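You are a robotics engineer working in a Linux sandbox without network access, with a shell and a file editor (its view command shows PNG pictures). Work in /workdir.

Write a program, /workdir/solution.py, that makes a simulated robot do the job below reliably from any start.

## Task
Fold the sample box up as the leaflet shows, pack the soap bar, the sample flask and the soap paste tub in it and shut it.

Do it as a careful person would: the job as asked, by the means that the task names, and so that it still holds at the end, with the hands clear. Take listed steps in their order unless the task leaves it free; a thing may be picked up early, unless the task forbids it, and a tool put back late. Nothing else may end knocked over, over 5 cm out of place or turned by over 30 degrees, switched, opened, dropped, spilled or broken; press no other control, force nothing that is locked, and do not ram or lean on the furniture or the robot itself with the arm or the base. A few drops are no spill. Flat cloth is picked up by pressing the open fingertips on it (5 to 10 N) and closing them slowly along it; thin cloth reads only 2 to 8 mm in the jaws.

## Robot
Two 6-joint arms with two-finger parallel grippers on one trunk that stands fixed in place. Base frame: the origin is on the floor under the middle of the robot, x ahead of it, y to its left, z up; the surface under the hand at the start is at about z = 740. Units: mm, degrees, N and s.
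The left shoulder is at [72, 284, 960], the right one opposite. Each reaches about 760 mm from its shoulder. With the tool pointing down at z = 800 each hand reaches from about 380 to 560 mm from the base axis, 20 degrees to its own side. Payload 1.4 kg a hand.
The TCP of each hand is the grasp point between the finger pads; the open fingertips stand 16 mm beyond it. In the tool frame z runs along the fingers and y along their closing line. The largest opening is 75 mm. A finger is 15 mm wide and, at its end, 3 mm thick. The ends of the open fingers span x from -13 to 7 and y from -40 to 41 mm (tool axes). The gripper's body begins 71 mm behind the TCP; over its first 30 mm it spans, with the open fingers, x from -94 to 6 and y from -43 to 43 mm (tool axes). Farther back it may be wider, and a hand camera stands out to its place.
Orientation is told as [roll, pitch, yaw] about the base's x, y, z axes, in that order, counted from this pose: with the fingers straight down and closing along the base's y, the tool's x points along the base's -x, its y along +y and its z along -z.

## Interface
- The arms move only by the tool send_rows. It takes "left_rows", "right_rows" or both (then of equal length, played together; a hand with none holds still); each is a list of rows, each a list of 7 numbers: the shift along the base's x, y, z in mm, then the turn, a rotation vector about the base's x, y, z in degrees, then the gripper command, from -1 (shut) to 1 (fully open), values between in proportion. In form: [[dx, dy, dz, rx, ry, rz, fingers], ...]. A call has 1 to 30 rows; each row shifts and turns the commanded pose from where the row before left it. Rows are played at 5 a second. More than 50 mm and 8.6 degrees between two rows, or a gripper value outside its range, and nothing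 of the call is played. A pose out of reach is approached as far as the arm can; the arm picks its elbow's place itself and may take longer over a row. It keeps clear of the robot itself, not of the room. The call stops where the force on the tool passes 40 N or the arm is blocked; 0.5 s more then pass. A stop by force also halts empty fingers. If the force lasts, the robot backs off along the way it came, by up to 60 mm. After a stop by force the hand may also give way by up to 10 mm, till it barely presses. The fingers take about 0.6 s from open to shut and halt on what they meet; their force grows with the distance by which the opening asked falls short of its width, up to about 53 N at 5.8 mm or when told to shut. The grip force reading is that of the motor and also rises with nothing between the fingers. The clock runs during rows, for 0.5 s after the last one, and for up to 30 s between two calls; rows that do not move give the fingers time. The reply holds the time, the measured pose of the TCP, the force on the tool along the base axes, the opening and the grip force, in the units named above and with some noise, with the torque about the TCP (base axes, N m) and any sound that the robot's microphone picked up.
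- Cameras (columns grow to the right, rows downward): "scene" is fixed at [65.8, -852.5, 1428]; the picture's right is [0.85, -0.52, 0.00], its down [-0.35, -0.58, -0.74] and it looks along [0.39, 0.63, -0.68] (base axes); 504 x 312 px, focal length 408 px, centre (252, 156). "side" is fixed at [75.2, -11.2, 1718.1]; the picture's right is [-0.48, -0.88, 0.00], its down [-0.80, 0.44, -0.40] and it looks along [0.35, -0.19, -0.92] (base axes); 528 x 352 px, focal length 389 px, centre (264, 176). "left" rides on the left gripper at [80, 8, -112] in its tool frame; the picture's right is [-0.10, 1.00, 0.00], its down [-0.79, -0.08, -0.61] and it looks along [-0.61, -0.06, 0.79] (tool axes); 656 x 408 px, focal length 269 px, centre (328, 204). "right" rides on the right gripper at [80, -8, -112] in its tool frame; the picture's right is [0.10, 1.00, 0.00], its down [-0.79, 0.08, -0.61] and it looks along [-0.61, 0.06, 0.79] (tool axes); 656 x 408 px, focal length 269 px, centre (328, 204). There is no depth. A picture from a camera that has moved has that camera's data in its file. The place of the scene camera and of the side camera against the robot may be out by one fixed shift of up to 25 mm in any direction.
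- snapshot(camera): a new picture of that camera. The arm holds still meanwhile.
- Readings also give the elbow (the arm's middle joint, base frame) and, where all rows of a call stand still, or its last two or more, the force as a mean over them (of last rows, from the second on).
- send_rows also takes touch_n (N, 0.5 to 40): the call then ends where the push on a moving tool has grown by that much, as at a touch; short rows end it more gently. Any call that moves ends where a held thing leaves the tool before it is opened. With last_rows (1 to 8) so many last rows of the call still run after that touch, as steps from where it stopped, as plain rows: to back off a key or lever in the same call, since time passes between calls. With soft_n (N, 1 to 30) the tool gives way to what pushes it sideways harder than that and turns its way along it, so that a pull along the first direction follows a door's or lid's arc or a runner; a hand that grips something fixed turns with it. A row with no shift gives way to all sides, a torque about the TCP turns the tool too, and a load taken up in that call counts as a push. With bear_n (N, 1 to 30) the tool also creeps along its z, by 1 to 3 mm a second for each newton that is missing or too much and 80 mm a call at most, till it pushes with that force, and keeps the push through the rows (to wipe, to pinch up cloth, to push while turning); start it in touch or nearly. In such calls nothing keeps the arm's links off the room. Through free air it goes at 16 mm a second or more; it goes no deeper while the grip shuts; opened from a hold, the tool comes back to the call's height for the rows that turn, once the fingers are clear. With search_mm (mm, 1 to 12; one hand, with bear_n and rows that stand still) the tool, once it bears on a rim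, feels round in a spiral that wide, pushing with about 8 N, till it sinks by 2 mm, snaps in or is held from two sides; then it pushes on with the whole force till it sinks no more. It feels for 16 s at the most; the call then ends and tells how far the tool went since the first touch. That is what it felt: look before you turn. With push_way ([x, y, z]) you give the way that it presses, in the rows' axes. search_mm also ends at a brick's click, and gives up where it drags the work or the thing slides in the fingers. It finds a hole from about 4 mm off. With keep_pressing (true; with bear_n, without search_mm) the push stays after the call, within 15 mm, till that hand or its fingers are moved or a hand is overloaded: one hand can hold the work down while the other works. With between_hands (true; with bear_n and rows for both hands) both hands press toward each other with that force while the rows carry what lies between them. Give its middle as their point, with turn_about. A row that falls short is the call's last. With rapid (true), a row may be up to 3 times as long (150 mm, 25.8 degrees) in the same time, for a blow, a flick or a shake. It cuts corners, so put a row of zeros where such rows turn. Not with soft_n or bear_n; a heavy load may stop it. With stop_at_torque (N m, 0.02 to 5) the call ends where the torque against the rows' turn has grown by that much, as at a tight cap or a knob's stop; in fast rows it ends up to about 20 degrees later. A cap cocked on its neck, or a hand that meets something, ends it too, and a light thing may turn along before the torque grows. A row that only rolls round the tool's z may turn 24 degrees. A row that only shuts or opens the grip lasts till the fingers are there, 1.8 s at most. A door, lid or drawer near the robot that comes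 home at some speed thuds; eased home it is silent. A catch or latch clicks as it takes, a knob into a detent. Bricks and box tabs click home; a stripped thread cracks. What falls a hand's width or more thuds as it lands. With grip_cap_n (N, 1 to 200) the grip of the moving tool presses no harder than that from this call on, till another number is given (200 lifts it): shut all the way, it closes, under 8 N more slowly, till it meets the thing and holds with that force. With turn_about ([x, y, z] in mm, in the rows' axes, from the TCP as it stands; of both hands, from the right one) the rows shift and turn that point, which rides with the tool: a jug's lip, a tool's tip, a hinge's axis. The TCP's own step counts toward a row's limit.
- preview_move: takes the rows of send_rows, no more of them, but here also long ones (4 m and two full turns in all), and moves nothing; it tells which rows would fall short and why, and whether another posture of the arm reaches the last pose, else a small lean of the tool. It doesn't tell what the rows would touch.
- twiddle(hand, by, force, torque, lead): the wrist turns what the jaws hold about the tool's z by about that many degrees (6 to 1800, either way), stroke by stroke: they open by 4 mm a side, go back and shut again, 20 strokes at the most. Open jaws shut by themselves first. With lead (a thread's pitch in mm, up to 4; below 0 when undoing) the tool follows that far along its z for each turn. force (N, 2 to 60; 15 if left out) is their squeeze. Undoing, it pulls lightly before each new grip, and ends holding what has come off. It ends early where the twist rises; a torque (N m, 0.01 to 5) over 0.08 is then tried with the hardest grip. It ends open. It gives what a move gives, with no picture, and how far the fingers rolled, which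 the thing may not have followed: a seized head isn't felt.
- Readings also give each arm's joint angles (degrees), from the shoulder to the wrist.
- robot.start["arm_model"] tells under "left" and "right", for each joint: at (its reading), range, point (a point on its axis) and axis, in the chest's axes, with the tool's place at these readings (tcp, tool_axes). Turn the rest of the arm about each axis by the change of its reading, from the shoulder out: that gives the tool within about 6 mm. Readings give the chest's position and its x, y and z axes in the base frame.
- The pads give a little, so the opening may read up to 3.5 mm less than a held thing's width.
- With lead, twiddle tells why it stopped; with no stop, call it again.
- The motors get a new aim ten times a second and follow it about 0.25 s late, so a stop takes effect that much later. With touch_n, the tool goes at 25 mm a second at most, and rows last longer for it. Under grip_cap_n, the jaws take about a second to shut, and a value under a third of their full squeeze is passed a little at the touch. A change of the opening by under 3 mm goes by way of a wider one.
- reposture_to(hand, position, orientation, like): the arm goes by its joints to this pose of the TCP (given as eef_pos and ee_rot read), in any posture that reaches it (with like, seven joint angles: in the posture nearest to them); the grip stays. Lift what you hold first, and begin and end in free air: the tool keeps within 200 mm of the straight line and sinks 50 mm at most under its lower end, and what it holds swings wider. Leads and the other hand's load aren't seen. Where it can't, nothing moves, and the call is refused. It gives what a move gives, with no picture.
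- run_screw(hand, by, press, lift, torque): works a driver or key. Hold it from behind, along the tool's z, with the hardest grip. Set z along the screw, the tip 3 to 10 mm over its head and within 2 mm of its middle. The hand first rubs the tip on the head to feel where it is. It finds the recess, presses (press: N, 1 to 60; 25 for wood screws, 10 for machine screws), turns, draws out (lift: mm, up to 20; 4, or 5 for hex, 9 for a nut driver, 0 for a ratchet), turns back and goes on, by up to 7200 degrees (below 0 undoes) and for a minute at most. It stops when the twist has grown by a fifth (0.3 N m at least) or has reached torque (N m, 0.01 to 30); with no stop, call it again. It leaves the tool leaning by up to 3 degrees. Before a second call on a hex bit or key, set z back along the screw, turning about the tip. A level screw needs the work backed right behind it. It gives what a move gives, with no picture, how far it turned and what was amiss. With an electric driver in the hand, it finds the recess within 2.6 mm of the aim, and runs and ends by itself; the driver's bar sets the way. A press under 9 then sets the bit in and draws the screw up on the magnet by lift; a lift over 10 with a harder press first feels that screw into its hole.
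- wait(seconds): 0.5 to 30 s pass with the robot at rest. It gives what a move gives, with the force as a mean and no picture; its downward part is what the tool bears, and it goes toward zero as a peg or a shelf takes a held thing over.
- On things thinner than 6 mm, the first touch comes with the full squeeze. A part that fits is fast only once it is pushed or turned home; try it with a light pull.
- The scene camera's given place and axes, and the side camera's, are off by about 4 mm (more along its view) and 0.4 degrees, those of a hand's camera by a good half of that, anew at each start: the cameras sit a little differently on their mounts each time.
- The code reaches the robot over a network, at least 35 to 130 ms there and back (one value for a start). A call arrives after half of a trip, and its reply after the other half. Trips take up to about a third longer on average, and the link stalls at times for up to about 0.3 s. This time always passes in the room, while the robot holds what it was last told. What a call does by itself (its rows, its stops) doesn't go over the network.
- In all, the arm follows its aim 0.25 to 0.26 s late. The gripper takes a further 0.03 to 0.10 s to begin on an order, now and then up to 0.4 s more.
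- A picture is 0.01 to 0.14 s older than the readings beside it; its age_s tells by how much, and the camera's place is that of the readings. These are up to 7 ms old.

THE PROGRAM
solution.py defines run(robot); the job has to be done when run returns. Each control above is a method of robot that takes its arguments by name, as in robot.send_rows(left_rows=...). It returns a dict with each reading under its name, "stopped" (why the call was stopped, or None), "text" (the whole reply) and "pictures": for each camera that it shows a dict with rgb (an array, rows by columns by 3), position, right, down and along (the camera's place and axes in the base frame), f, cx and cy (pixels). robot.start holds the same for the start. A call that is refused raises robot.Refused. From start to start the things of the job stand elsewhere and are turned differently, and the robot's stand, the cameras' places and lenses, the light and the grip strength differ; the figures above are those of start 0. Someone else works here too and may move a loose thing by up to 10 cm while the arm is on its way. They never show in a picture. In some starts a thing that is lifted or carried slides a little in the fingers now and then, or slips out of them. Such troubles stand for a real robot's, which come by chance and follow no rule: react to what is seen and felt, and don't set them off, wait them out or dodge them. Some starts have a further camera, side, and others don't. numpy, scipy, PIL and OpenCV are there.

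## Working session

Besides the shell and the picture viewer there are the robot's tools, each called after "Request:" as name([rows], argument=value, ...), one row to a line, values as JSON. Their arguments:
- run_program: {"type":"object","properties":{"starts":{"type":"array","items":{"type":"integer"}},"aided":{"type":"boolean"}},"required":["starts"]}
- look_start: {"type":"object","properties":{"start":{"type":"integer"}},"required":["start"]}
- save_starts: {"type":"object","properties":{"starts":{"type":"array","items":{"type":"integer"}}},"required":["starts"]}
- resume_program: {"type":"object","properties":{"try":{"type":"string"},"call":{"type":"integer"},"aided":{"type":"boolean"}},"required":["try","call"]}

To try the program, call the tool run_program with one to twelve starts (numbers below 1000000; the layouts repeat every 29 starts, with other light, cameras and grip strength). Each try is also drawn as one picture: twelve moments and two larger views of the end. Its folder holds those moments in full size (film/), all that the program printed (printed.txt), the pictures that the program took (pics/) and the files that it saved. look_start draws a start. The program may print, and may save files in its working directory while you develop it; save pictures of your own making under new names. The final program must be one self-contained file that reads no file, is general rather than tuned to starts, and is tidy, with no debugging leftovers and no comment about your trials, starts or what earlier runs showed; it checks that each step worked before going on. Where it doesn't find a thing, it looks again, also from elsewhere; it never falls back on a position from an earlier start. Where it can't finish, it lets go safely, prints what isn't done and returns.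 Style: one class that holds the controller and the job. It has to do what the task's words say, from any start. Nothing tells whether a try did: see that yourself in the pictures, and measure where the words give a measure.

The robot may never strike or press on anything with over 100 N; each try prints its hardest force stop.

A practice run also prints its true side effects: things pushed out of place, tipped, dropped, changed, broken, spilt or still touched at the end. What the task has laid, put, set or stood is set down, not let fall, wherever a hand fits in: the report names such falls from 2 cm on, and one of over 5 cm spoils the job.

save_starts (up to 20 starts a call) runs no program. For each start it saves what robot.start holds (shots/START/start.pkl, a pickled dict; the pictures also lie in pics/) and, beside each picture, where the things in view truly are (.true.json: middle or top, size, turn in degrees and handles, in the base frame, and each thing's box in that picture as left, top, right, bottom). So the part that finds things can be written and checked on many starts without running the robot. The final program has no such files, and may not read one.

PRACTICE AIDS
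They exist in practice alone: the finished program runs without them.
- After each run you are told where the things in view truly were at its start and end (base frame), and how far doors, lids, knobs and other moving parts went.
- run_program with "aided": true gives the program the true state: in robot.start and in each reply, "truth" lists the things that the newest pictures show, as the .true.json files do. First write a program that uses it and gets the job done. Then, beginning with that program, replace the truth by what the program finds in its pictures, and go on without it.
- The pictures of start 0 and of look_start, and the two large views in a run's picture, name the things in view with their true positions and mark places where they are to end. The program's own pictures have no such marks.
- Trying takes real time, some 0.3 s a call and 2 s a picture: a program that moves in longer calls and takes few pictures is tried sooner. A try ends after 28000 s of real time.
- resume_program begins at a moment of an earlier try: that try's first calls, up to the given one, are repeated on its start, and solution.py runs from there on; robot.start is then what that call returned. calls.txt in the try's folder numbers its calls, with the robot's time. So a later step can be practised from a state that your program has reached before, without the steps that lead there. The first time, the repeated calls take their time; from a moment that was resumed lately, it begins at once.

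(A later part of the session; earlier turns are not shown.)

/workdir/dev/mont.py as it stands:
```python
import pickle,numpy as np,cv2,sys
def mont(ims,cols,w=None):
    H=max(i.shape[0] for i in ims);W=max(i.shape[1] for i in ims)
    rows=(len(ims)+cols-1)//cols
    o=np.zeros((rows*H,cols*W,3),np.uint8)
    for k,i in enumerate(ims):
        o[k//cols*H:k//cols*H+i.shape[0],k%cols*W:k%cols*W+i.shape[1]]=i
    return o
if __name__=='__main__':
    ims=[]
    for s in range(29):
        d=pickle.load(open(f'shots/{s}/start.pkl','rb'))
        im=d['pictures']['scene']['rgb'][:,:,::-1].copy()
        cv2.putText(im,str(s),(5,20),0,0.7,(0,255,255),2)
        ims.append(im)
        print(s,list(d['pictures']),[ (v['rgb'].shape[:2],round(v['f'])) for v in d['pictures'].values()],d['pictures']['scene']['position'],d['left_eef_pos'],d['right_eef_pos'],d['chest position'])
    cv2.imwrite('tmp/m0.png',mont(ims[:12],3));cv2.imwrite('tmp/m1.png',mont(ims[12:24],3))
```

View /workdir/tmp/m.png

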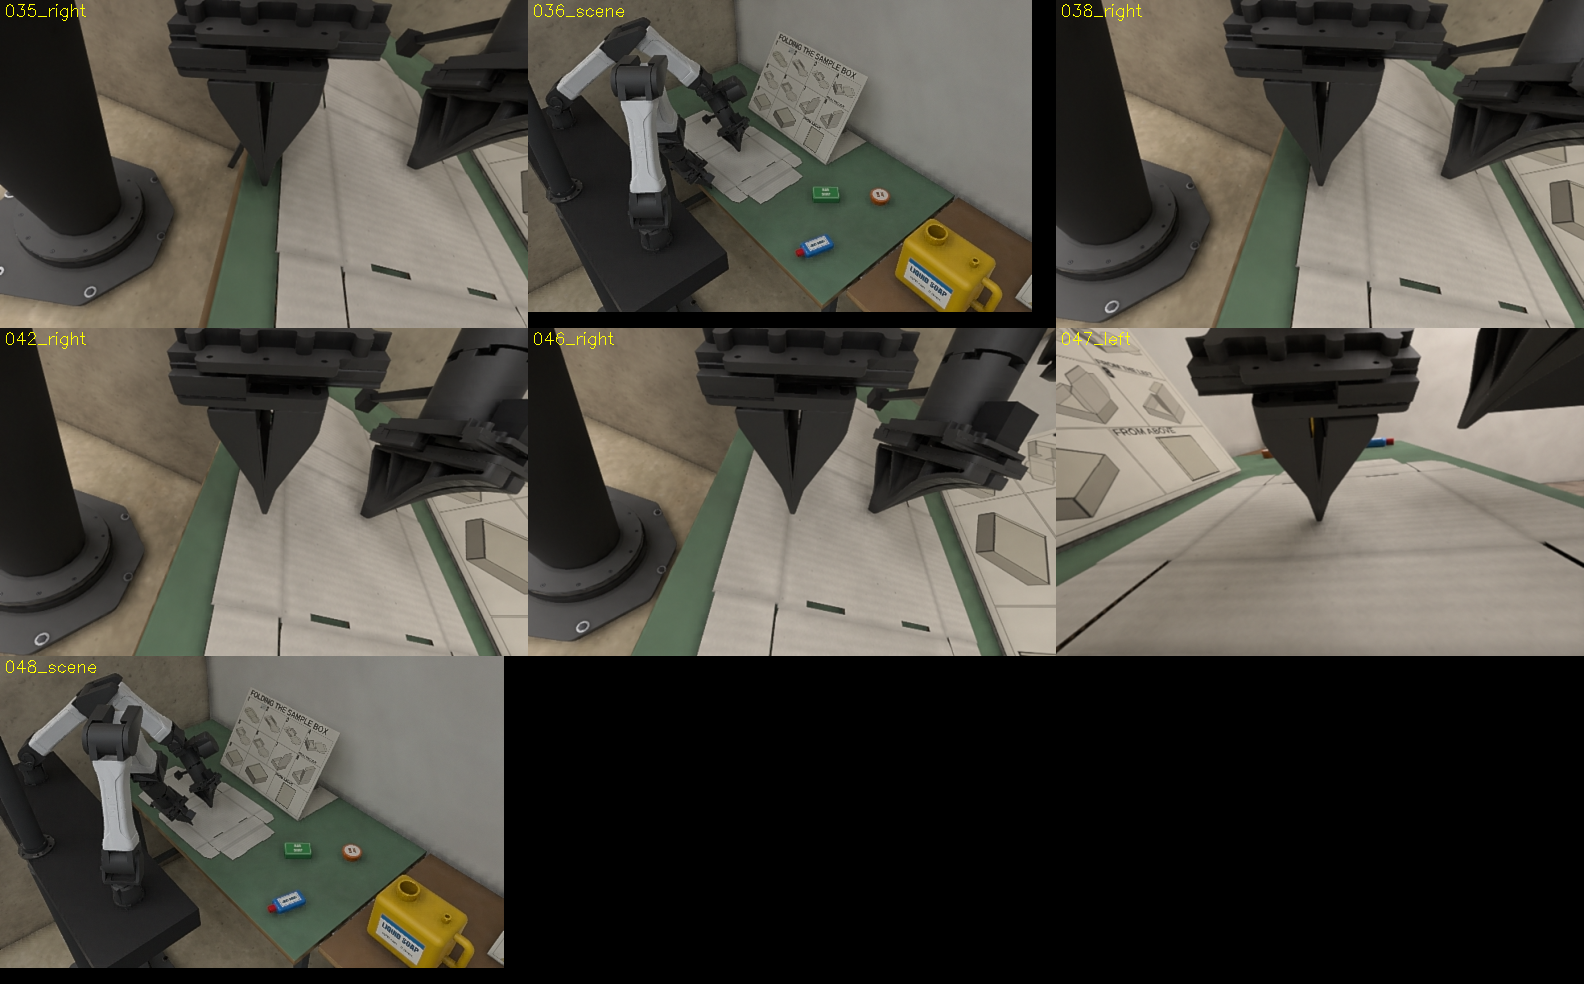

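```bash
cd /workdir && ls . dev src runs && cat src/00_head.py
```

```text
.:
dev
pics
runs
shots
solution.py
src
start0
tmp

dev:
a1.py
a2.py
a3.py
a4.py
a5.py
a6.py
build.py
devtail.py
e1.py
e2.py
e3.py
e4.py
e5.py
e6.py
fing.py
fing2.py
fit0.py
geo0.py
kin.py
kin0.py
l
lib0.py
mont.py
true.pkl
v.py

runs:
003_start0
004_start0
005_start0
006_start5
006_start7
007_start7
008_start7
009_start5
010_start5
011_start5

src:
00_head.py
10_motion.py
20_calib.py
"""Folds the sample box, packs the three soap samples in it and shuts it."""
from types import SimpleNamespace

import cv2
import numpy as np
from scipy.optimize import least_squares
from scipy.spatial import cKDTree
from scipy.spatial.transform import Rotation

HANDS = ("left", "right")
SIGN = {"left": 1, "right": -1}
OTHER = {"left": "right", "right": "left"}
EX, EY, EZ = np.eye(3)
DOWN = np.diag([-1.0, 1.0, -1.0])
TABLE = 740.0
CARD = 2.8
TIP = 16.0
STIFFNESS = np.array([80.0, 80, 80, 10, 10, 10])
JOINT_RANGE = np.array([[-148, 173], [-88, 118], [2, 175], [-88, 88], [2, 178], [-118, 118]], float)

# Half of the flat blank's outline, from the middle of its floor; the lid lies toward +y.
OUTLINE = np.array([
    (0, -183.2), (32.5, -183.2), (34.5, -186.2), (66.5, -186.2), (68.5, -183.2), (87, -183.2), (87, -138),
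    (np.nan, np.nan), (93, -137), (129, -137), (138.5, -115), (138.5, -78.2), (140.5, -78.2), (140.5, 78.2),
    (138.5, 78.2), (138.5, 109), (128.7, 133.5), (93, 133.5), (np.nan, np.nan), (93.9, 137.9), (101.5, 142.7),
    (109, 150.7), (115, 159.3), (120.5, 169.5), (126, 183), (126, 261.4), (87, 276), (np.nan, np.nan),
    (80.4, 283.4), (71, 323.5), (0, 323.5)])
# Silhouette of one open finger as its hand's camera sees it, from the TCP in tool axes.
FINGER = np.array([
    (6, 61.4, -59.2), (6, 61.5, -51.7), (6, 52.1, -28.9), (6, 44.7, -11.2), (6, 40.1, 15), (6, 37.5, 15.6),
    (-5.2, 37.5, 16), (-19.1, 37.5, 0.2), (-35.7, 37.5, -25.2)])


def unit(v):
    v = np.asarray(v, float)
    return v / np.maximum(np.linalg.norm(v, axis=-1, keepdims=True), 1e-9)


def turn(axis, degrees):
    """Rotation matrix about a unit axis."""
    x, y, z = axis
    cross = np.array([[0, -z, y], [z, 0, -x], [-y, x, 0]])
    angle = np.radians(degrees)
    return np.eye(3) + np.sin(angle) * cross + (1 - np.cos(angle)) * cross @ cross


def frame(rotation=np.eye(3), origin=(0, 0, 0)):
    pose = np.eye(4)
    pose[:3, :3], pose[:3, 3] = rotation, origin
    return pose


def shift(x, y, z):
    return frame(origin=(x, y, z))


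def inverse(pose):
    return frame(pose[:3, :3].T, -pose[:3, :3].T @ pose[:3, 3])


def carry(pose, points):
    return np.asarray(points, float) @ pose[:3, :3].T + pose[:3, 3]


def gap(start, end):
    """Shift and rotation vector (degrees) that lead from one pose to another."""
    spin = Rotation.from_matrix(end[:3, :3] @ start[:3, :3].T).as_rotvec(degrees=True)
    return np.r_[end[:3, 3] - start[:3, 3], spin]


def nudge(pose, step):
    """The pose after a shift and a turn about its own origin."""
    angle = np.linalg.norm(step[3:])
    return frame(turn(unit(step[3:]), angle) @ pose[:3, :3], pose[:3, 3] + step[:3])


def on_table(x, y, yaw):
    return frame(turn(EZ, yaw), (x, y, TABLE))


def forward(hand, q):
    """Fingertip pose of an arm, with a point on each joint's axis and that axis."""
    side = SIGN[hand]
    point, rotation, points, axes = np.array([60.0, 300 * side, 960]), np.eye(3), [], []
    chain = ((-side * EZ, q[0], (20, 0, 0)), (EY, q[1], (0, 0, 264)), (EY, q[2] - 90, (245, 0, 60)),
             (EY, q[3], (74, 0, 0)), (side * EZ, q[4] - 90, (0, 0, 0)), (-side * EX, q[5], (166.3 + TIP, 0, -44)))
    for axis, angle, link in chain:
        points.append(point)
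        axes.append(rotation @ axis)
        rotation = rotation @ turn(axis, angle)
        point = point + rotation @ link
    return frame(rotation @ turn(EY, 90), point), np.array(points), np.array(axes)


def joints_for(hand, pose):
    """Joint angles for a fingertip pose; out of reach, the elbow comes out under its range."""
    side = SIGN[hand]
    wrist = carry(pose, (-44, 0, -166.3 - TIP)) - (60, 300 * side, 960)
    yaw = np.arctan2(wrist[1], wrist[0])
    local = turn(EZ, -np.degrees(yaw)) @ pose[:3, :3]
    pitch = (np.arctan2(-local[2, 2], local[0, 2]) + np.pi / 2) % (2 * np.pi) - np.pi / 2
    swing = np.arcsin(np.clip(local[1, 2], -1, 1))
    out, up = np.hypot(*wrist[:2]) - 20 - 74 * np.cos(pitch), wrist[2] + 74 * np.sin(pitch)
    upper, fore = 264.0, np.hypot(245, 60)
    cosine = (out ** 2 + up ** 2 - upper ** 2 - fore ** 2) / (2 * upper * fore)
    bend = np.arccos(max(cosine, -1)) if cosine < 1 else -np.arccosh(cosine)
    shoulder = np.arctan2(out, up) - np.arctan2(fore * np.sin(bend), upper + fore * np.cos(bend))
    elbow = bend + np.arctan2(60, 245)
    rest = (turn(EY, np.degrees(pitch)) @ turn(EZ, np.degrees(swing))).T @ local
    return np.degrees([-side * yaw, shoulder, elbow, pitch - shoulder - elbow + np.pi / 2,
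                       np.pi / 2 + side * swing, -side * np.arctan2(rest[2, 1], rest[1, 1])])


def leeway(q):
    """Degrees left to the nearest joint limit or to the stretched elbow."""
    return min((q - JOINT_RANGE[:, 0]).min(), (JOINT_RANGE[:, 1] - q).min(), (q[2] - 24) / 2)


def weight_torque(hand, q):
    """Rough torque of the arm's own weight on each joint, in N m."""
    pose, points, axes = forward(hand, q)
    centres = np.array([(points[1] + points[2]) / 2, (points[2] + points[3]) / 2, points[4],
                        points[4] + 70 * pose[:3, 2]])
    weights = np.array([13.7, 9.8, 7.8, 6.9])
    torque = np.zeros(6)
    for j in range(1, 5):
        lever = weights[j - 1:] @ (centres[j - 1:] - points[j]) / 1000
        torque[j] = lever[0] * axes[j, 1] - lever[1] * axes[j, 0]
    return torque


def project(view, camera, points):
    """Pixels of points as a camera at the given pose sees them."""
    local = (points - camera[:3, 3]) @ camera[:3, :3]
    return local[..., :2] / np.maximum(local[..., 2:], 1) * view["f"] + (view["cx"] - 0.5, view["cy"] - 0.5)


def unproject(view, camera, pixels, height):
    """Points at a height that the pixels show."""
    flat = (np.asarray(pixels, float) - (view["cx"] - 0.5, view["cy"] - 0.5)) / view["f"]
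    rays = flat @ camera[:3, :2].T + camera[:3, 2]
    return camera[:3, 3] + rays * (height - camera[2, 3]) / np.minimum(rays[..., 2:], -1e-3)


def sample(image, pixels, outside=np.nan):
    grid = np.asarray(pixels, np.float32).reshape(-1, pixels.shape[-2], 2)
    values = cv2.remap(image, grid, None, cv2.INTER_LINEAR, borderValue=(outside,) * 3)
    return values.reshape(pixels.shape[:-1] + image.shape[2:])


def outline_points(spacing):
    """Points along the flat blank's upper edge, with their outward normals."""
    points, normals = [], []
    for a, b in zip(OUTLINE, OUTLINE[1:]):
        length = np.linalg.norm(b - a)
        if length > 6:
            way, count = (b - a) / length, max(1, int(length / spacing))
            for along in (np.arange(count) + 0.5) / count * (length - 2) + 1:
                points.append((*(a + along * way), CARD))
                normals.append((way[1], -way[0], 0))
    mirror = np.array([-1, 1, 1])
    return np.r_[points, points * mirror], np.r_[normals, normals * mirror]


class BoxPacker:
    """The controller of both arms and the job that they do."""
```

```bash
cd /workdir && cat src/10_motion.py src/20_calib.py
```

```text
    def __init__(self, robot):
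        self.robot = robot
        self.reading = robot.start
        self.box = None
        self.sightings = []
        self.arms = {}
        for hand in HANDS:
            side = SIGN[hand]
            right = unit((-0.0975 * side, 0.9952, 0))
            down = unit(np.cross((-0.6091, -0.0597 * side, 0.7908), right))
            q = self.read_joints(hand)
            self.arms[hand] = SimpleNamespace(
                sent=self.read_pose(hand), aim=q, width=self.reading[hand + "_width"], way=np.zeros(6),
                trim=np.zeros(6), push=np.zeros(3), friction=np.array([0.35, 1.3, 0.85, 0.8, 0.8, 0.8]), last=q, play=np.zeros(6),
                error=np.zeros(22), stand=np.eye(4),
                mount=frame(np.c_[right, down, np.cross(right, down)], (79.6, 7.8 * side, -112.1 - TIP)))

    # ---- the arms

    def read_pose(self, hand):
        rotation = Rotation.from_euler("xyz", self.reading[hand + "_ee_rot"], degrees=True).as_matrix()
        return frame(rotation @ DOWN, self.reading[hand + "_eef_pos"])

    def read_joints(self, hand):
        return joints_for(hand, self.read_pose(hand) @ shift(0, 0, TIP))

    @staticmethod
    def error_terms(hand, q, play):
        """How an arm's zero errors, give under weight and play enter its true joint angles."""
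        load = weight_torque(hand, q) - (0, 9, 5, 0, 0, 0)
        return np.c_[np.eye(6), np.diag(load)[:, 1:5], -np.diag(play)]

    def true_joints(self, hand):
        arm, q = self.arms[hand], self.read_joints(hand)
        return q + self.error_terms(hand, q, arm.play) @ arm.error[:16]

    def tip(self, hand):
        """Where the fingertips truly are."""
        return self.pose_at(hand, self.true_joints(hand))

    def aim(self, hand):
        """Where the fingertips were last sent."""
        return self.pose_at(hand, self.arms[hand].aim)

    def pose_at(self, hand, q):
        return self.arms[hand].stand @ forward(hand, q)[0]

    def joints(self, hand, pose):
        return joints_for(hand, inverse(self.arms[hand].stand) @ pose)

    def row(self, hand, q, width, push):
        """The row that brings the true joints to q, leading each joint by its friction."""
        arm = self.arms[hand]
        arm.way = np.clip(arm.way + (q - arm.aim) / 0.2, -1, 1)
        arm.aim, arm.width, arm.push = q, width, push
        tip, points, axes = forward(hand, q)
        lead = np.degrees(np.cross(axes, tip[:3, 3] - points) @ push / 1000 / STIFFNESS) + arm.friction * arm.way + arm.trim
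        motor = q - self.error_terms(hand, q - arm.error[:6], arm.way) @ arm.error[:16] + lead
        motor = np.clip(motor, JOINT_RANGE[:, 0] + (1, 1, 18, 1, 1, 1), JOINT_RANGE[:, 1] - 1)
        pose = forward(hand, motor)[0] @ shift(0, 0, -TIP)
        step = gap(arm.sent, pose)
        step /= max(1, np.linalg.norm(step[:3]) / 49.5, np.linalg.norm(step[3:]) / 8.5)
        arm.sent = nudge(arm.sent, step)
        return [*map(float, step), float(np.clip(width / 37.5 - 1, -1, 1))]

    def play(self, tracks, **options):
        """Plays lists of (joints, opening), one entry a row, for one hand or both together."""
        count = max(map(len, tracks.values()))
        for first in range(0, count, 30):
            rows = {hand + "_rows": [self.row(hand, *track[min(i, len(track) - 1)])
                                     for i in range(first, min(first + 30, count))]
                    for hand, track in tracks.items()}
            self.note(self.robot.send_rows(**rows, **options))
            for hand in tracks:
                if self.reading["stopped"] or hand + " hand out of reach" in self.reading["text"]:
                    self.catch_up(hand)
            if self.reading["stopped"]:
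                return False
        return True

    def catch_up(self, hand):
        """Takes the place where an arm was halted as its command."""
        arm = self.arms[hand]
        arm.sent, arm.aim, arm.way = self.read_pose(hand), self.true_joints(hand), np.zeros(6)

    def note(self, reading):
        self.reading = reading
        for hand, arm in self.arms.items():
            q = self.read_joints(hand)
            moved = np.abs(q - arm.last) > 0.15
            arm.play = np.clip(arm.play + moved * (q - arm.last) / 0.2, -1, 1)
            arm.last = np.where(moved, q, arm.last)

    def track(self, hand, poses, width=None, speed=60, push=(0, 0, 0)):
        """Rows along straight lines through fingertip poses, at a speed in mm a second."""
        width = self.arms[hand].width if width is None else width
        poses = [self.aim(hand), *poses]
        steps = [gap(a, b) for a, b in zip(poses, poses[1:])]
        times = np.cumsum([0] + [max(np.linalg.norm(s[:3]) * 5 / speed, np.linalg.norm(s[3:]) / 6, 1e-3) for s in steps])
        rows = []
        for t in np.linspace(0, times[-1], int(np.ceil(times[-1])) + 1)[1:]:
            i = min(np.searchsorted(times, t) - 1, len(steps) - 1)
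            pose = nudge(poses[i], steps[i] * (t - times[i]) / (times[i + 1] - times[i]))
            rows.append((self.joints(hand, pose), width, np.array(push, float)))
        return rows

    def move(self, hand, *poses, width=None, speed=60, push=(0, 0, 0), **options):
        return self.play({hand: self.track(hand, poses, width, speed, push)}, **options)

    def swing(self, goals, width=None):
        """Takes one hand or both to fingertip poses by turning all joints evenly."""
        tracks = {}
        for hand, pose in goals.items():
            arm, q = self.arms[hand], self.joints(hand, pose)
            fine = [forward(hand, part)[0] for part in np.linspace(arm.aim, q, 6)]
            steps = np.array([gap(a, b) for a, b in zip(fine, fine[1:])])
            count = 5 * max(np.linalg.norm(steps[:, :3], axis=1).max() / 36, np.linalg.norm(steps[:, 3:], axis=1).max() / 7.5)
            tracks[hand] = [(part, arm.width if width is None else width, np.zeros(3))
                            for part in [*np.linspace(arm.aim, q, int(count) + 2)[1:], q]]
        self.play(tracks)

    def grip(self, hand, width, **options):
        self.play({hand: [(self.arms[hand].aim, width, self.arms[hand].push)]}, **options)

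    def settle(self, hand, within=1.0, tries=3):
        """Trims the command, in free air, till the fingertips rest on their aim."""
        arm = self.arms[hand]
        for _ in range(tries):
            if np.linalg.norm(gap(self.tip(hand), self.aim(hand))[:3]) < within:
                break
            miss = arm.aim - self.true_joints(hand)
            back = miss * arm.way < -0.1
            arm.trim = np.clip(arm.trim + np.where(back, 0.3, 0.8) * miss, -3, 3)
            arm.way = np.where(np.abs(miss) > 0.1, np.sign(miss), arm.way)
            self.play({hand: [(arm.aim, arm.width, arm.push)] * 2})

    # ---- the cameras

    def look(self, camera):
        """A new picture, with the camera's pose as well as it is known."""
        view = dict(self.robot.snapshot(camera=camera)["pictures"][camera])
        view["image"] = view["rgb"].astype(np.float32)
        if camera in HANDS:
            view["pose"] = self.tip(camera) @ self.arms[camera].mount
        else:
            view["pose"] = frame(np.c_[view["right"], view["down"], view["along"]], view["position"])
        return view

    def find_mount(self, hand, views):
        """Finds how a camera sits on its hand from the silhouettes of the open fingers."""
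        shade = np.log(np.max([view["rgb"].max(2) for view in views], 0).astype(np.float32) + 5)
        ends = [(a * (1, side, 1), b * (1, side, 1), side) for side in (1, -1) for a, b in zip(FINGER, FINGER[1:])]
        points = np.array([a + (b - a) * t - TIP * EZ for a, b, _ in ends for t in np.linspace(0.2, 0.8, 6)])
        ways = np.repeat([unit(b - a) * side for a, b, side in ends], 6, 0)
        mount = self.arms[hand].mount

        def pixels(step, where=points):
            return project(views[0], nudge(mount, step), where)

        normals = unit(pixels(np.zeros(6), points + ways) - pixels(np.zeros(6)))[:, ::-1] * (-1, 1)
        trials = np.c_[np.mgrid[-8:9, -7:8, -8:9].reshape(3, -1).T, np.zeros((17 * 15 * 17, 3))]
        spots = project(views[0], mount, points - trials[:, None, :3])
        contrast = sample(shade, spots + 2 * normals, 0) - sample(shade, spots - 2 * normals, 0)
        step = trials[np.clip(contrast, -0.4, 0.4).sum(1).argmax()]
        across = np.arange(-3, 3.1, 0.5)
        for _ in range(3):
            values = np.exp(sample(shade, pixels(step)[:, None] + across[:, None] * normals[:, None], 0))
            rise = np.clip(np.diff(values), 1e-3, None) ** 2
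            found = pixels(step) + normals * (rise @ (across[1:] - 0.25) / rise.sum(1))[:, None]
            trust = np.clip((values[:, -1] / values[:, 0] - 1.2) * 2, 0, 1)
            step = least_squares(lambda s: np.r_[trust * ((pixels(s) - found) * normals).sum(1), s / (3, 3, 3, .1, .1, .1)],
                                 step, loss="soft_l1", f_scale=0.5).x
        self.arms[hand].mount = nudge(mount, step)

    @staticmethod
    def card_edges(view):
        """Pixels where pale card borders on the green mat, with normals toward the mat."""
        image = cv2.GaussianBlur(view["image"], (0, 0), 0.7)
        red = image[..., 0]
        slope = np.dstack([cv2.Sobel(red, -1, 1, 0), cv2.Sobel(red, -1, 0, 1)]) / 8
        steep = np.linalg.norm(slope, axis=2)
        rows, columns = np.nonzero(steep > 4)
        pixels, normals = np.c_[columns, rows][:32000].astype(float), -unit(slope[rows, columns])[:32000]
        before, here, after = sample(steep, pixels + np.array([-1, 0, 1])[:, None, None] * normals)
        inner, outer = sample(image, pixels + np.array([-3.5, 4.5])[:, None, None] * normals)
        keep = ((here >= before) & (here > after) & (inner[:, 0] > 1.35 * outer[:, 0]) & (inner.max(1) < 1.3 * inner.min(1))
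                & (outer[:, 1] * inner[:, 0] > 1.17 * outer[:, 0] * inner[:, 1])
                & (outer[:, 1] * inner[:, 2] > 1.05 * outer[:, 2] * inner[:, 1]))
        peak = 0.5 * (before - after)[keep] / (before - 2 * here + after)[keep]
        return pixels[keep] + peak[:, None] * normals[keep], normals[keep]

    def fit_blank(self, view, guess, reach):
        """A camera's pose against the flat blank, searched within a reach (mm) of the guess.

        Gives the pose, its information matrix and the length of the outline that was seen.
        """
        pixels, normals = self.card_edges(view)
        if len(pixels) < 60:
            return guess, np.zeros((6, 6)), 0
        pixels, normals = pixels[::len(pixels) // 900 + 1], normals[::len(pixels) // 900 + 1]
        points, outward = outline_points(1.5)
        tree = cKDTree(np.c_[points[:, :2], 25 * outward[:, :2]])

        def laid(camera):
            spots = unproject(view, camera, pixels, CARD)[:, :2]
            along = unproject(view, camera, pixels + normals[:, ::-1] * (1, -1), CARD)[:, :2] - spots
            return spots, unit(along)[:, ::-1] * (1, -1)

        def refine(camera, gates):
            for gate in gates:
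                spots, ways = laid(camera)
                nearest = tree.query(np.c_[spots, 25 * ways])[1]
                close = ((np.linalg.norm(spots - points[nearest, :2], axis=1) < gate)
                         & ((ways * outward[nearest, :2]).sum(1) > 0.9))
                if close.sum() < 30:
                    return camera, np.zeros((6, 6)), 0
                edge, out = points[nearest[close]], outward[nearest[close]]
                edge[:, 2] -= 0.8 * CARD * (((camera[:3, 3] - edge) * out).sum(1) > 0)
                across = unit(project(view, camera, edge + np.cross(EZ, out)) - project(view, camera, edge))[:, ::-1] * (1, -1)

                def misfit(step):
                    moved = nudge(camera, step)
                    return np.r_[((project(view, moved, edge) - pixels[close]) * across).sum(1),
                                 gap(guess, moved) * gate / (60, 60, 60, 15, 15, 15)]

                result = least_squares(misfit, np.zeros(6), loss="cauchy", f_scale=gate / 3, max_nfev=8)
                camera = nudge(camera, result.x)
            seen = 6 * len(np.unique(nearest[close][np.abs(result.fun[:-6]) < 1] // 4))
            return camera, result.jac[:-6].T @ result.jac[:-6] * 300 / close.sum(), seen

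        spots, ways = (part[::4] for part in laid(guess))
        centre = np.r_[np.median(spots, 0), 0]
        offsets = np.mgrid[-reach:reach + 1:6, -reach:reach + 1:6].reshape(2, -1).T
        starts = []
        for yaw in np.arange(-(reach // 18), reach // 18 + 1) * 3:
            spin = shift(*centre) @ frame(turn(EZ, yaw)) @ shift(*-centre)
            trial = spots @ spin[:2, :2].T + spin[:2, 3] + offsets[:, None]
            facing = np.broadcast_to(25 * ways @ spin[:2, :2].T, trial.shape)
            cost = np.minimum(tree.query(np.dstack([trial, facing]), distance_upper_bound=16)[0], 16).mean(1)
            starts.append((cost.min(), shift(*offsets[cost.argmin()], 0) @ spin @ guess))
        starts = [guess] + [pose for _, pose in sorted(starts, key=lambda start: start[0])[:3]]
        return max((refine(pose, (22, 14, 9, 5, 3, 2)) for pose in starts), key=lambda fit: fit[2])

    def sight_blank(self, hand, view, reach):
        """Adds a hand camera's sight of the flat blank to the calibration."""
        arm, q = self.arms[hand], self.read_joints(hand)
        camera, information, seen = self.fit_blank(view, inverse(self.box) @ self.tip(hand) @ arm.mount, reach)
        if seen < 250:
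            return False
        spread = np.linalg.inv(information + 1e-6 * np.eye(6)) + np.diag([0.7, 0.7, 0.7, 0.15, 0.15, 0.15]) ** 2
        self.sightings.append(SimpleNamespace(
            hand=hand, q=q, terms=self.error_terms(hand, q, arm.play), camera=camera, place=self.place,
            read=forward(hand, q)[0][:3, 3],
            weight=np.linalg.cholesky(np.linalg.inv(spread)).T))
        self.calibrate()
        return True

    def calibrate(self):
        """Fits both arms' errors (joints, then stand) and the blank's places to all sightings."""
        usual = np.r_[np.zeros(6), 0.1, 0.1, 0.5, 0.5, 0.2, 0.13, 0.04, 0.04, 0.12, 0.08, np.zeros(6)]
        scatter = np.r_[0.6, 1.5, 1.5, 3, 2, 2, 0.1, 0.15, 0.3, 0.3, np.full(6, 0.05), 15, 15, 10, 0.5, 0.7, 0.5]
        middle = np.array([350.0, 0, 800])

        def stand(error):
            return nudge(shift(*middle), error[16:]) @ shift(*-middle)

        def misfit(x):
            errors, places = dict(zip(HANDS, x[:44].reshape(2, 22))), x[44:].reshape(-1, 3)
            parts = [(errors[hand] - usual) / scatter for hand in HANDS]
            for s in self.sightings:
                tip = stand(errors[s.hand]) @ forward(s.hand, s.q + s.terms @ errors[s.hand][:16])[0]
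                camera = inverse(on_table(*places[s.place])) @ tip @ self.arms[s.hand].mount
                parts += [s.weight @ gap(s.camera, camera), (tip[:3, 3] - s.read) / 15]
            return np.concatenate([*parts, (x[44:] - np.ravel(self.places)) / 100])

        start = np.concatenate([self.arms[hand].error for hand in HANDS] + list(self.places))
        self.fit = least_squares(misfit, start, loss="soft_l1", f_scale=2, max_nfev=10, x_scale="jac")
        x = self.fit.x
        for hand, error in zip(HANDS, x[:44].reshape(2, 22)):
            arm, before = self.arms[hand], self.true_joints(hand)
            arm.error, arm.stand = error, stand(error)
            arm.aim = arm.aim + self.true_joints(hand) - before
        self.places = list(x[44:].reshape(-1, 3))
        self.box = on_table(*self.places[self.place])
```

```bash
cd /workdir && cat dev/build.py dev/devtail.py dev/e6.py dev/l dev/v.py
```

```text
import sys,glob,base64,zlib,pickle
src=''.join(open(f).read() for f in sorted(glob.glob('/workdir/src/[0-8]*.py')))
if len(sys.argv)>1:
    src+=open('/workdir/dev/devtail.py').read()
    st=None
    if len(sys.argv)>2:
        d=pickle.load(open(f'/workdir/runs/{sys.argv[2]}/state_{sys.argv[3]}.pkl','rb'));d['reading'].pop('pictures',None)
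        print('resume call',d['calls']);st=base64.b64encode(zlib.compress(pickle.dumps(d)))
    src+='\nimport base64,zlib\nSTATE=%s\n'%('zlib.decompress(base64.b64decode(%r))'%st if st else None)
    src+=open(f'/workdir/dev/{sys.argv[1]}.py').read()
else: src+=open('/workdir/src/90_run.py').read()
open('/workdir/solution.py','w').write(src)
compile(src,'solution.py','exec')

import pickle, time, os
np.set_printoptions(precision=1, suppress=True, linewidth=200)
SH={'inner wall':'iw','wall top':'wt','front wall':'fw','back wall':'bw','lid':'lid','lid flap':'flap','left side':'Ls','right side':'Rs','left front ear':'Lfe','right front ear':'Rfe','left back ear':'Lbe','right back ear':'Rbe','left lid wing':'Lw','right lid wing':'Rw'}
class Link:
    def __init__(s, robot, owner): s.r=robot; s.o=owner; s.start=robot.start; s.Refused=robot.Refused
    def __getattr__(s, name):
        def call(**k):
            s.o.calls+=1
            r=getattr(s.r,name)(**k)
            if 'truth' in r:
                s.o.seen=r['truth']
                for t in r['truth']: s.o.T[t['name'].replace('sample box ','')]=t
            return r
        return call
class Dev(BoxPacker):
    def __init__(s, robot, state=None):
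        s.calls=0; s.T={}; s.seen=robot.start.get('truth',[])
        for t in s.seen: s.T[t['name'].replace('sample box ','')]=t
        if state: s.__dict__.update(pickle.loads(state)); s.robot=Link(robot,s)
        else: super().__init__(Link(robot,s))
        s.log=open('log.txt','w')
    def p(s,*a): print(*a,file=s.log,flush=True)
    def mark(s,name):
        pickle.dump({k:v for k,v in s.__dict__.items() if k not in('robot','log','fit')},open(f'state_{name}.pkl','wb'))
        s.p('MARK',name,'call',s.calls)
    def truth(s):
        o=[]
        for t in s.seen:
            n=t['name'].replace('sample box ','')
            if n in SH and abs(t['now'])>0.5: o.append('%s=%g'%(SH[n],t['now']))
            if t['name']=='sample box': o.append('box(%d %d %d y%d t%d)'%(*t['centre'],t['yaw'],t['tilt']))
        return ' '.join(sorted(o))
    def true_place(s):
        b=s.T['sample box'];return np.array([*b['centre'][:2],b['yaw']])
    def play(s,tracks,**k):
        for h,t in tracks.items():
            m=min(leeway(q) for q,*_ in t)
            if m<2: s.p('!! leeway',h,round(m),min((q for q,*_ in t),key=leeway))
        try: return super().play(tracks,**k)
        finally:
            r=s.reading;B=inverse(s.box) if s.box is not None else np.eye(4)
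            extra=[l for l in r['text'].split('\n') if not l.startswith(('left_','right_','chest','clock','left joints','right joints')) and 'mean' not in l]
            s.p(s.calls,r['clock'],*['%s aim%s e%s F%s w%.0f'%(h[0].upper(),(B@s.aim(h))[:3,3].round().astype(int),gap(B@s.aim(h),B@s.tip(h))[:3],(B[:3,:3]@r[h+'_ft_force']).round().astype(int),r[h+'_width']) for h in tracks],r['stopped'] or '',*extra,s.truth())
    def look(s,camera):
        v=super().look(camera)
        pickle.dump(dict({k:x for k,x in v.items() if k!='image'},T=s.T,seen=s.seen,box=s.box,arms=s.arms,reading={k:x for k,x in s.reading.items() if k!='pictures'}),open('v%03d_%s.pkl'%(s.calls,camera),'wb'))
        s.p(s.calls,'look',camera,s.truth())
        return v
    def fit_blank(s,view,guess,reach):
        t=time.process_time();o=super().fit_blank(view,guess,reach);s.p('  fit_blank seen',o[2],gap(guess,o[0]),'%.1fs'%(time.process_time()-t));return o
    def calibrate(s):
        super().calibrate();s.p('  calib',s.places[s.place],'rms %.2f'%s.fit.fun.std(),*[s.arms[h].error[:6] for h in HANDS])
def tool(p,yaw,pitch=0,roll=0): return frame(turn(EZ,yaw)@turn(EY,pitch)@turn(EX,roll)@DOWN,p)
HOME={'left':tool([290,330,960],0),'right':tool([290,-380,960],0)}
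def calib(c):
    c.places=[c.true_place()];c.place=0;c.box=on_table(*c.places[0])
    c.swing(HOME)
    for h in HANDS:
        first=True
        for (u,v,z),dy,pi,ro in (((0,40,170),0,10,0),((0,40,120),50,5,0),((0,40,120),-50,5,0),((30,-60,70),0,-10,20),((20,100,90),0,-10,-20)):
            p=carry(c.box,(u,v,z));az=np.degrees(np.arctan2(p[1]-300*SIGN[h],p[0]-60))
            while leeway(joints_for(h,tool(p,az+dy,pi,ro)))<8 and pi>-40: pi-=5
            c.swing({h:tool(p,az+dy,pi,ro)})
            view=c.look(h)
            if first: c.find_mount(h,[view,c.robot.start['pictures'][h]]);c.p('mount',c.arms[h].mount[:3,3])
            c.sight_blank(h,view,54 if first else 18);first=False
        c.swing({h:HOME[h]})
    c.mark('cal')

def ori(z,x):
    z=unit(z);x=unit(np.array(x,float)-z*(z@x));return np.c_[x,np.cross(z,x),z]
def lean(az,tilt): return turn(EZ,az)@np.array([np.sin(np.radians(tilt)),0,-np.cos(np.radians(tilt))])
def azv(az): return turn(EZ,az)@EX
def run(robot):
    c=Dev(robot,STATE)
    for a in c.arms.values(): a.push=np.zeros(3)
    P=lambda p,R:c.box@frame(R,p);W=lambda f:c.box[:3,:3]@f
    RL=ori(lean(-75,35),azv(100))
    c.swing({'left':P((10,40,60),RL)},0)
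    c.move('left',P((10,40,12),RL));c.settle('left',2)
    c.move('left',P((10,40,4),RL));c.move('left',P((10,40,4),RL),push=(0,0,-15))
    RR=ori(lean(0,25),azv(-90));V=-30
    c.swing({'right':P((-150,V,80),RR)},0)
    c.move('right',P((-150,V,8),RR));c.settle('right')
    c.move('right',P((-150,V,1),RR),push=(0,0,-2))
    c.mark('a')
    c.look('right');c.look('scene')
    c.move('right',P((-143,V,1),RR),speed=20,push=W([3,0,-1]))
    c.look('right')
    def arc(a,r): return P((-91.5-r*np.cos(np.radians(a)),V,1+r*np.sin(np.radians(a))),RR)
    for a in (5,10,20): c.move('right',arc(a,52),speed=20,push=W([2.5,0,1]))
    c.look('right')
    for a in (30,45,60): c.move('right',arc(a,50),speed=20,push=W([1,0,0]))
    c.look('right');c.look('left');c.look('scene')
    c.move('right',P((-160,V,50),RR))
    for i in range(3): c.note(c.robot.wait(seconds=3));c.p(c.truth())
    c.mark('b')
#!/bin/bash
d=$(ls -dt /workdir/runs/* | head -1); [ -n "$2" ] && d=$(ls -d /workdir/runs/$2*); echo $d; awk -v m="$1" 'm==""||f{print} $0~"MARK "m" "{f=1}' $d/log.txt
import sys,glob,pickle,cv2,os;sys.path.insert(0,'/workdir/dev')
from mont import mont
a=sys.argv[1:]
d=sorted(glob.glob('/workdir/runs/*'),key=os.path.getmtime)[-1] if not a or a[0]=='-' else glob.glob('/workdir/runs/'+a[0]+'*')[0]
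fs=sorted(glob.glob(d+'/v*.pkl'))
if len(a)>1: fs=[f for f in fs if any((k in os.path.basename(f)) if not '-' in k else int(k.split('-')[0])<=int(os.path.basename(f)[1:].split('_')[0])<=int(k.split('-')[1]) for k in a[1:])]
ims=[];import numpy;cv2.imwrite('/workdir/tmp/m.png',numpy.zeros((8,8)))
for f in fs:
    im=pickle.load(open(f,'rb'))['rgb'][:,:,::-1].copy()
    if 'left' in f[-12:] or 'right' in f[-12:]: im=cv2.resize(im[::-1,::-1],(528,328),interpolation=cv2.INTER_AREA)
    cv2.putText(im,os.path.basename(f)[1:-4],(4,16),0,.55,(0,255,255),1);ims.append(im)
cv2.imwrite('/workdir/tmp/m.png',mont(ims,3 if len(ims)!=4 and len(ims)>2 else 2))
```

```bash
cd /workdir && dev/l; cat runs/011_start5/calls.txt | cut -c1-150 | tail -40; ls runs/011_start5 runs/011_start5/film; python3 dev/v.py 011
```

```text
/workdir/runs/011_start5
24 47.5 L aim[10 40 60] e[-7.5  3.  -2.7] F[-4  3  0] w0  box(457 -90 741 y2 t0)
25 48.9 L aim[10 40 12] e[-4.9  0.8 -0.7] F[-1  0  2] w0  box(457 -90 741 y2 t0)
26 49.8 L aim[10 40 12] e[ 0.1  0.8 -1.2] F[-5  3  2] w0  box(457 -90 741 y2 t0)
27 50.6 L aim[10 40  4] e[ 1.1 -0.2  2.7] F[-2  2  3] w0  box(457 -90 741 y2 t0)
28 51.3 L aim[10 40  4] e[0.4 0.5 1. ] F[ 1 -1 11] w0  box(457 -90 741 y2 t0)
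29 54.7 R aim[-150  -30   80] e[-3.6 -0.6 -3.1] F[0 0 2] w0  box(457 -90 741 y2 t0)
30 56.4 R aim[-150  -30    8] e[-5.9 -4.4 -3. ] F[1 0 2] w0  box(457 -90 741 y2 t0)
31 57.5 R aim[-150  -30    8] e[2.6 3.2 2.5] F[ 0  0 -2] w0  box(457 -90 741 y2 t0)
32 58.5 R aim[-150  -30    8] e[-1.6 -1.8 -0.2] F[0 0 3] w0  box(457 -90 741 y2 t0)
33 59.4 R aim[-150  -30    8] e[ 2.4  0.7 -0.3] F[-3 -1  1] w0  box(457 -90 741 y2 t0)
34 60.2 R aim[-150  -30    1] e[-0.8 -1.7 -1.5] F[-1  1  7] w0  box(457 -90 741 y2 t0)
MARK a call 34
35 look right box(457 -90 741 y2 t0)
36 look scene box(457 -90 741 y2 t0)
37 61.3 R aim[-143  -30    1] e[12.   9.2  4.1] F[-2 -1  3] w0  box(457 -90 741 y2 t0)
38 look right box(457 -90 741 y2 t0)
39 62.3 R aim[-143  -30    6] e[17.3 13.3  9.9] F[-1 -1 -3] w0  box(457 -90 741 y2 t0)
40 63.2 R aim[-143  -30   10] e[16.5 11.4  6.9] F[ 0  1 -3] w0  box(457 -90 741 y2 t0)
41 64.4 R aim[-140  -30   19] e[16.9 12.1  7.8] F[ 0  0 -2] w0  box(457 -90 741 y2 t0)
42 look right box(457 -90 741 y2 t0)
43 65.6 R aim[-135  -30   26] e[7.6 4.8 2.6] F[-1  0 -4] w0  box(457 -90 741 y2 t0)
44 66.9 R aim[-127  -30   36] e[8.6 4.5 3.2] F[ 0  0 -3] w0  box(457 -90 741 y2 t0)
45 68.3 R aim[-117  -30   44] e[8.5 3.3 3.3] F[-1  1 -3] w0  box(457 -90 741 y2 t0)
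46 look right box(457 -90 741 y2 t0)
47 look left box(457 -90 741 y2 t0)
48 look scene box(457 -90 741 y2 t0)
49 69.8 R aim[-160  -30   50] e[2.7 1.  0.4] F[ 2  2 -3] w0  box(457 -90 741 y2 t0)
box(457 -90 741 y2 t0)
box(457 -90 741 y2 t0)
box(457 -90 741 y2 t0)
MARK b call 52
13 26.2 s send_rows
14 26.3 s snapshot
15 29.1 s send_rows
16 29.2 s snapshot
17 33.4 s send_rows
18 33.5 s snapshot
19 36.2 s send_rows
20 36.2 s snapshot
21 39.1 s send_rows
22 39.1 s snapshot
23 43.7 s send_rows
24 47.5 s send_rows
25 48.9 s send_rows
26 49.8 s send_rows
27 50.6 s send_rows
28 51.3 s send_rows
29 54.7 s send_rows
30 56.4 s send_rows
31 57.5 s send_rows
32 58.5 s send_rows
33 59.4 s send_rows
34 60.2 s send_rows
35 60.2 s snapshot
36 60.3 s snapshot
37 61.3 s send_rows
38 61.3 s snapshot
39 62.3 s send_rows
40 63.2 s send_rows
41 64.4 s send_rows
42 64.4 s snapshot
43 65.6 s send_rows
44 66.9 s send_rows
45 68.3 s send_rows
46 68.3 s snapshot
47 68.4 s snapshot
48 68.4 s snapshot
49 69.8 s send_rows
50 73.3 s wait
51 76.9 s wait
52 80.4 s wait
runs/011_start5:
calls.txt
film
film.png
log.txt
pics
printed.txt
solution.py
state_a.pkl
state_b.pkl
v035_right.pkl
v036_scene.pkl
v038_right.pkl
v042_right.pkl
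v046_right.pkl
v047_left.pkl
v048_scene.pkl

runs/011_start5/film:
00_39s.png
01_47s.png
02_47s.png
03_55s.png
04_60s.png
05_60s.png
06_60s.png
07_66s.png
08_68s.png
09_77s.png
10_77s.png
11_80s.png[ WARN:0@0.009] global loadsave.cpp:1063 imwrite_ Unsupported depth image for selected encoder is fallbacked to CV_8U.
```

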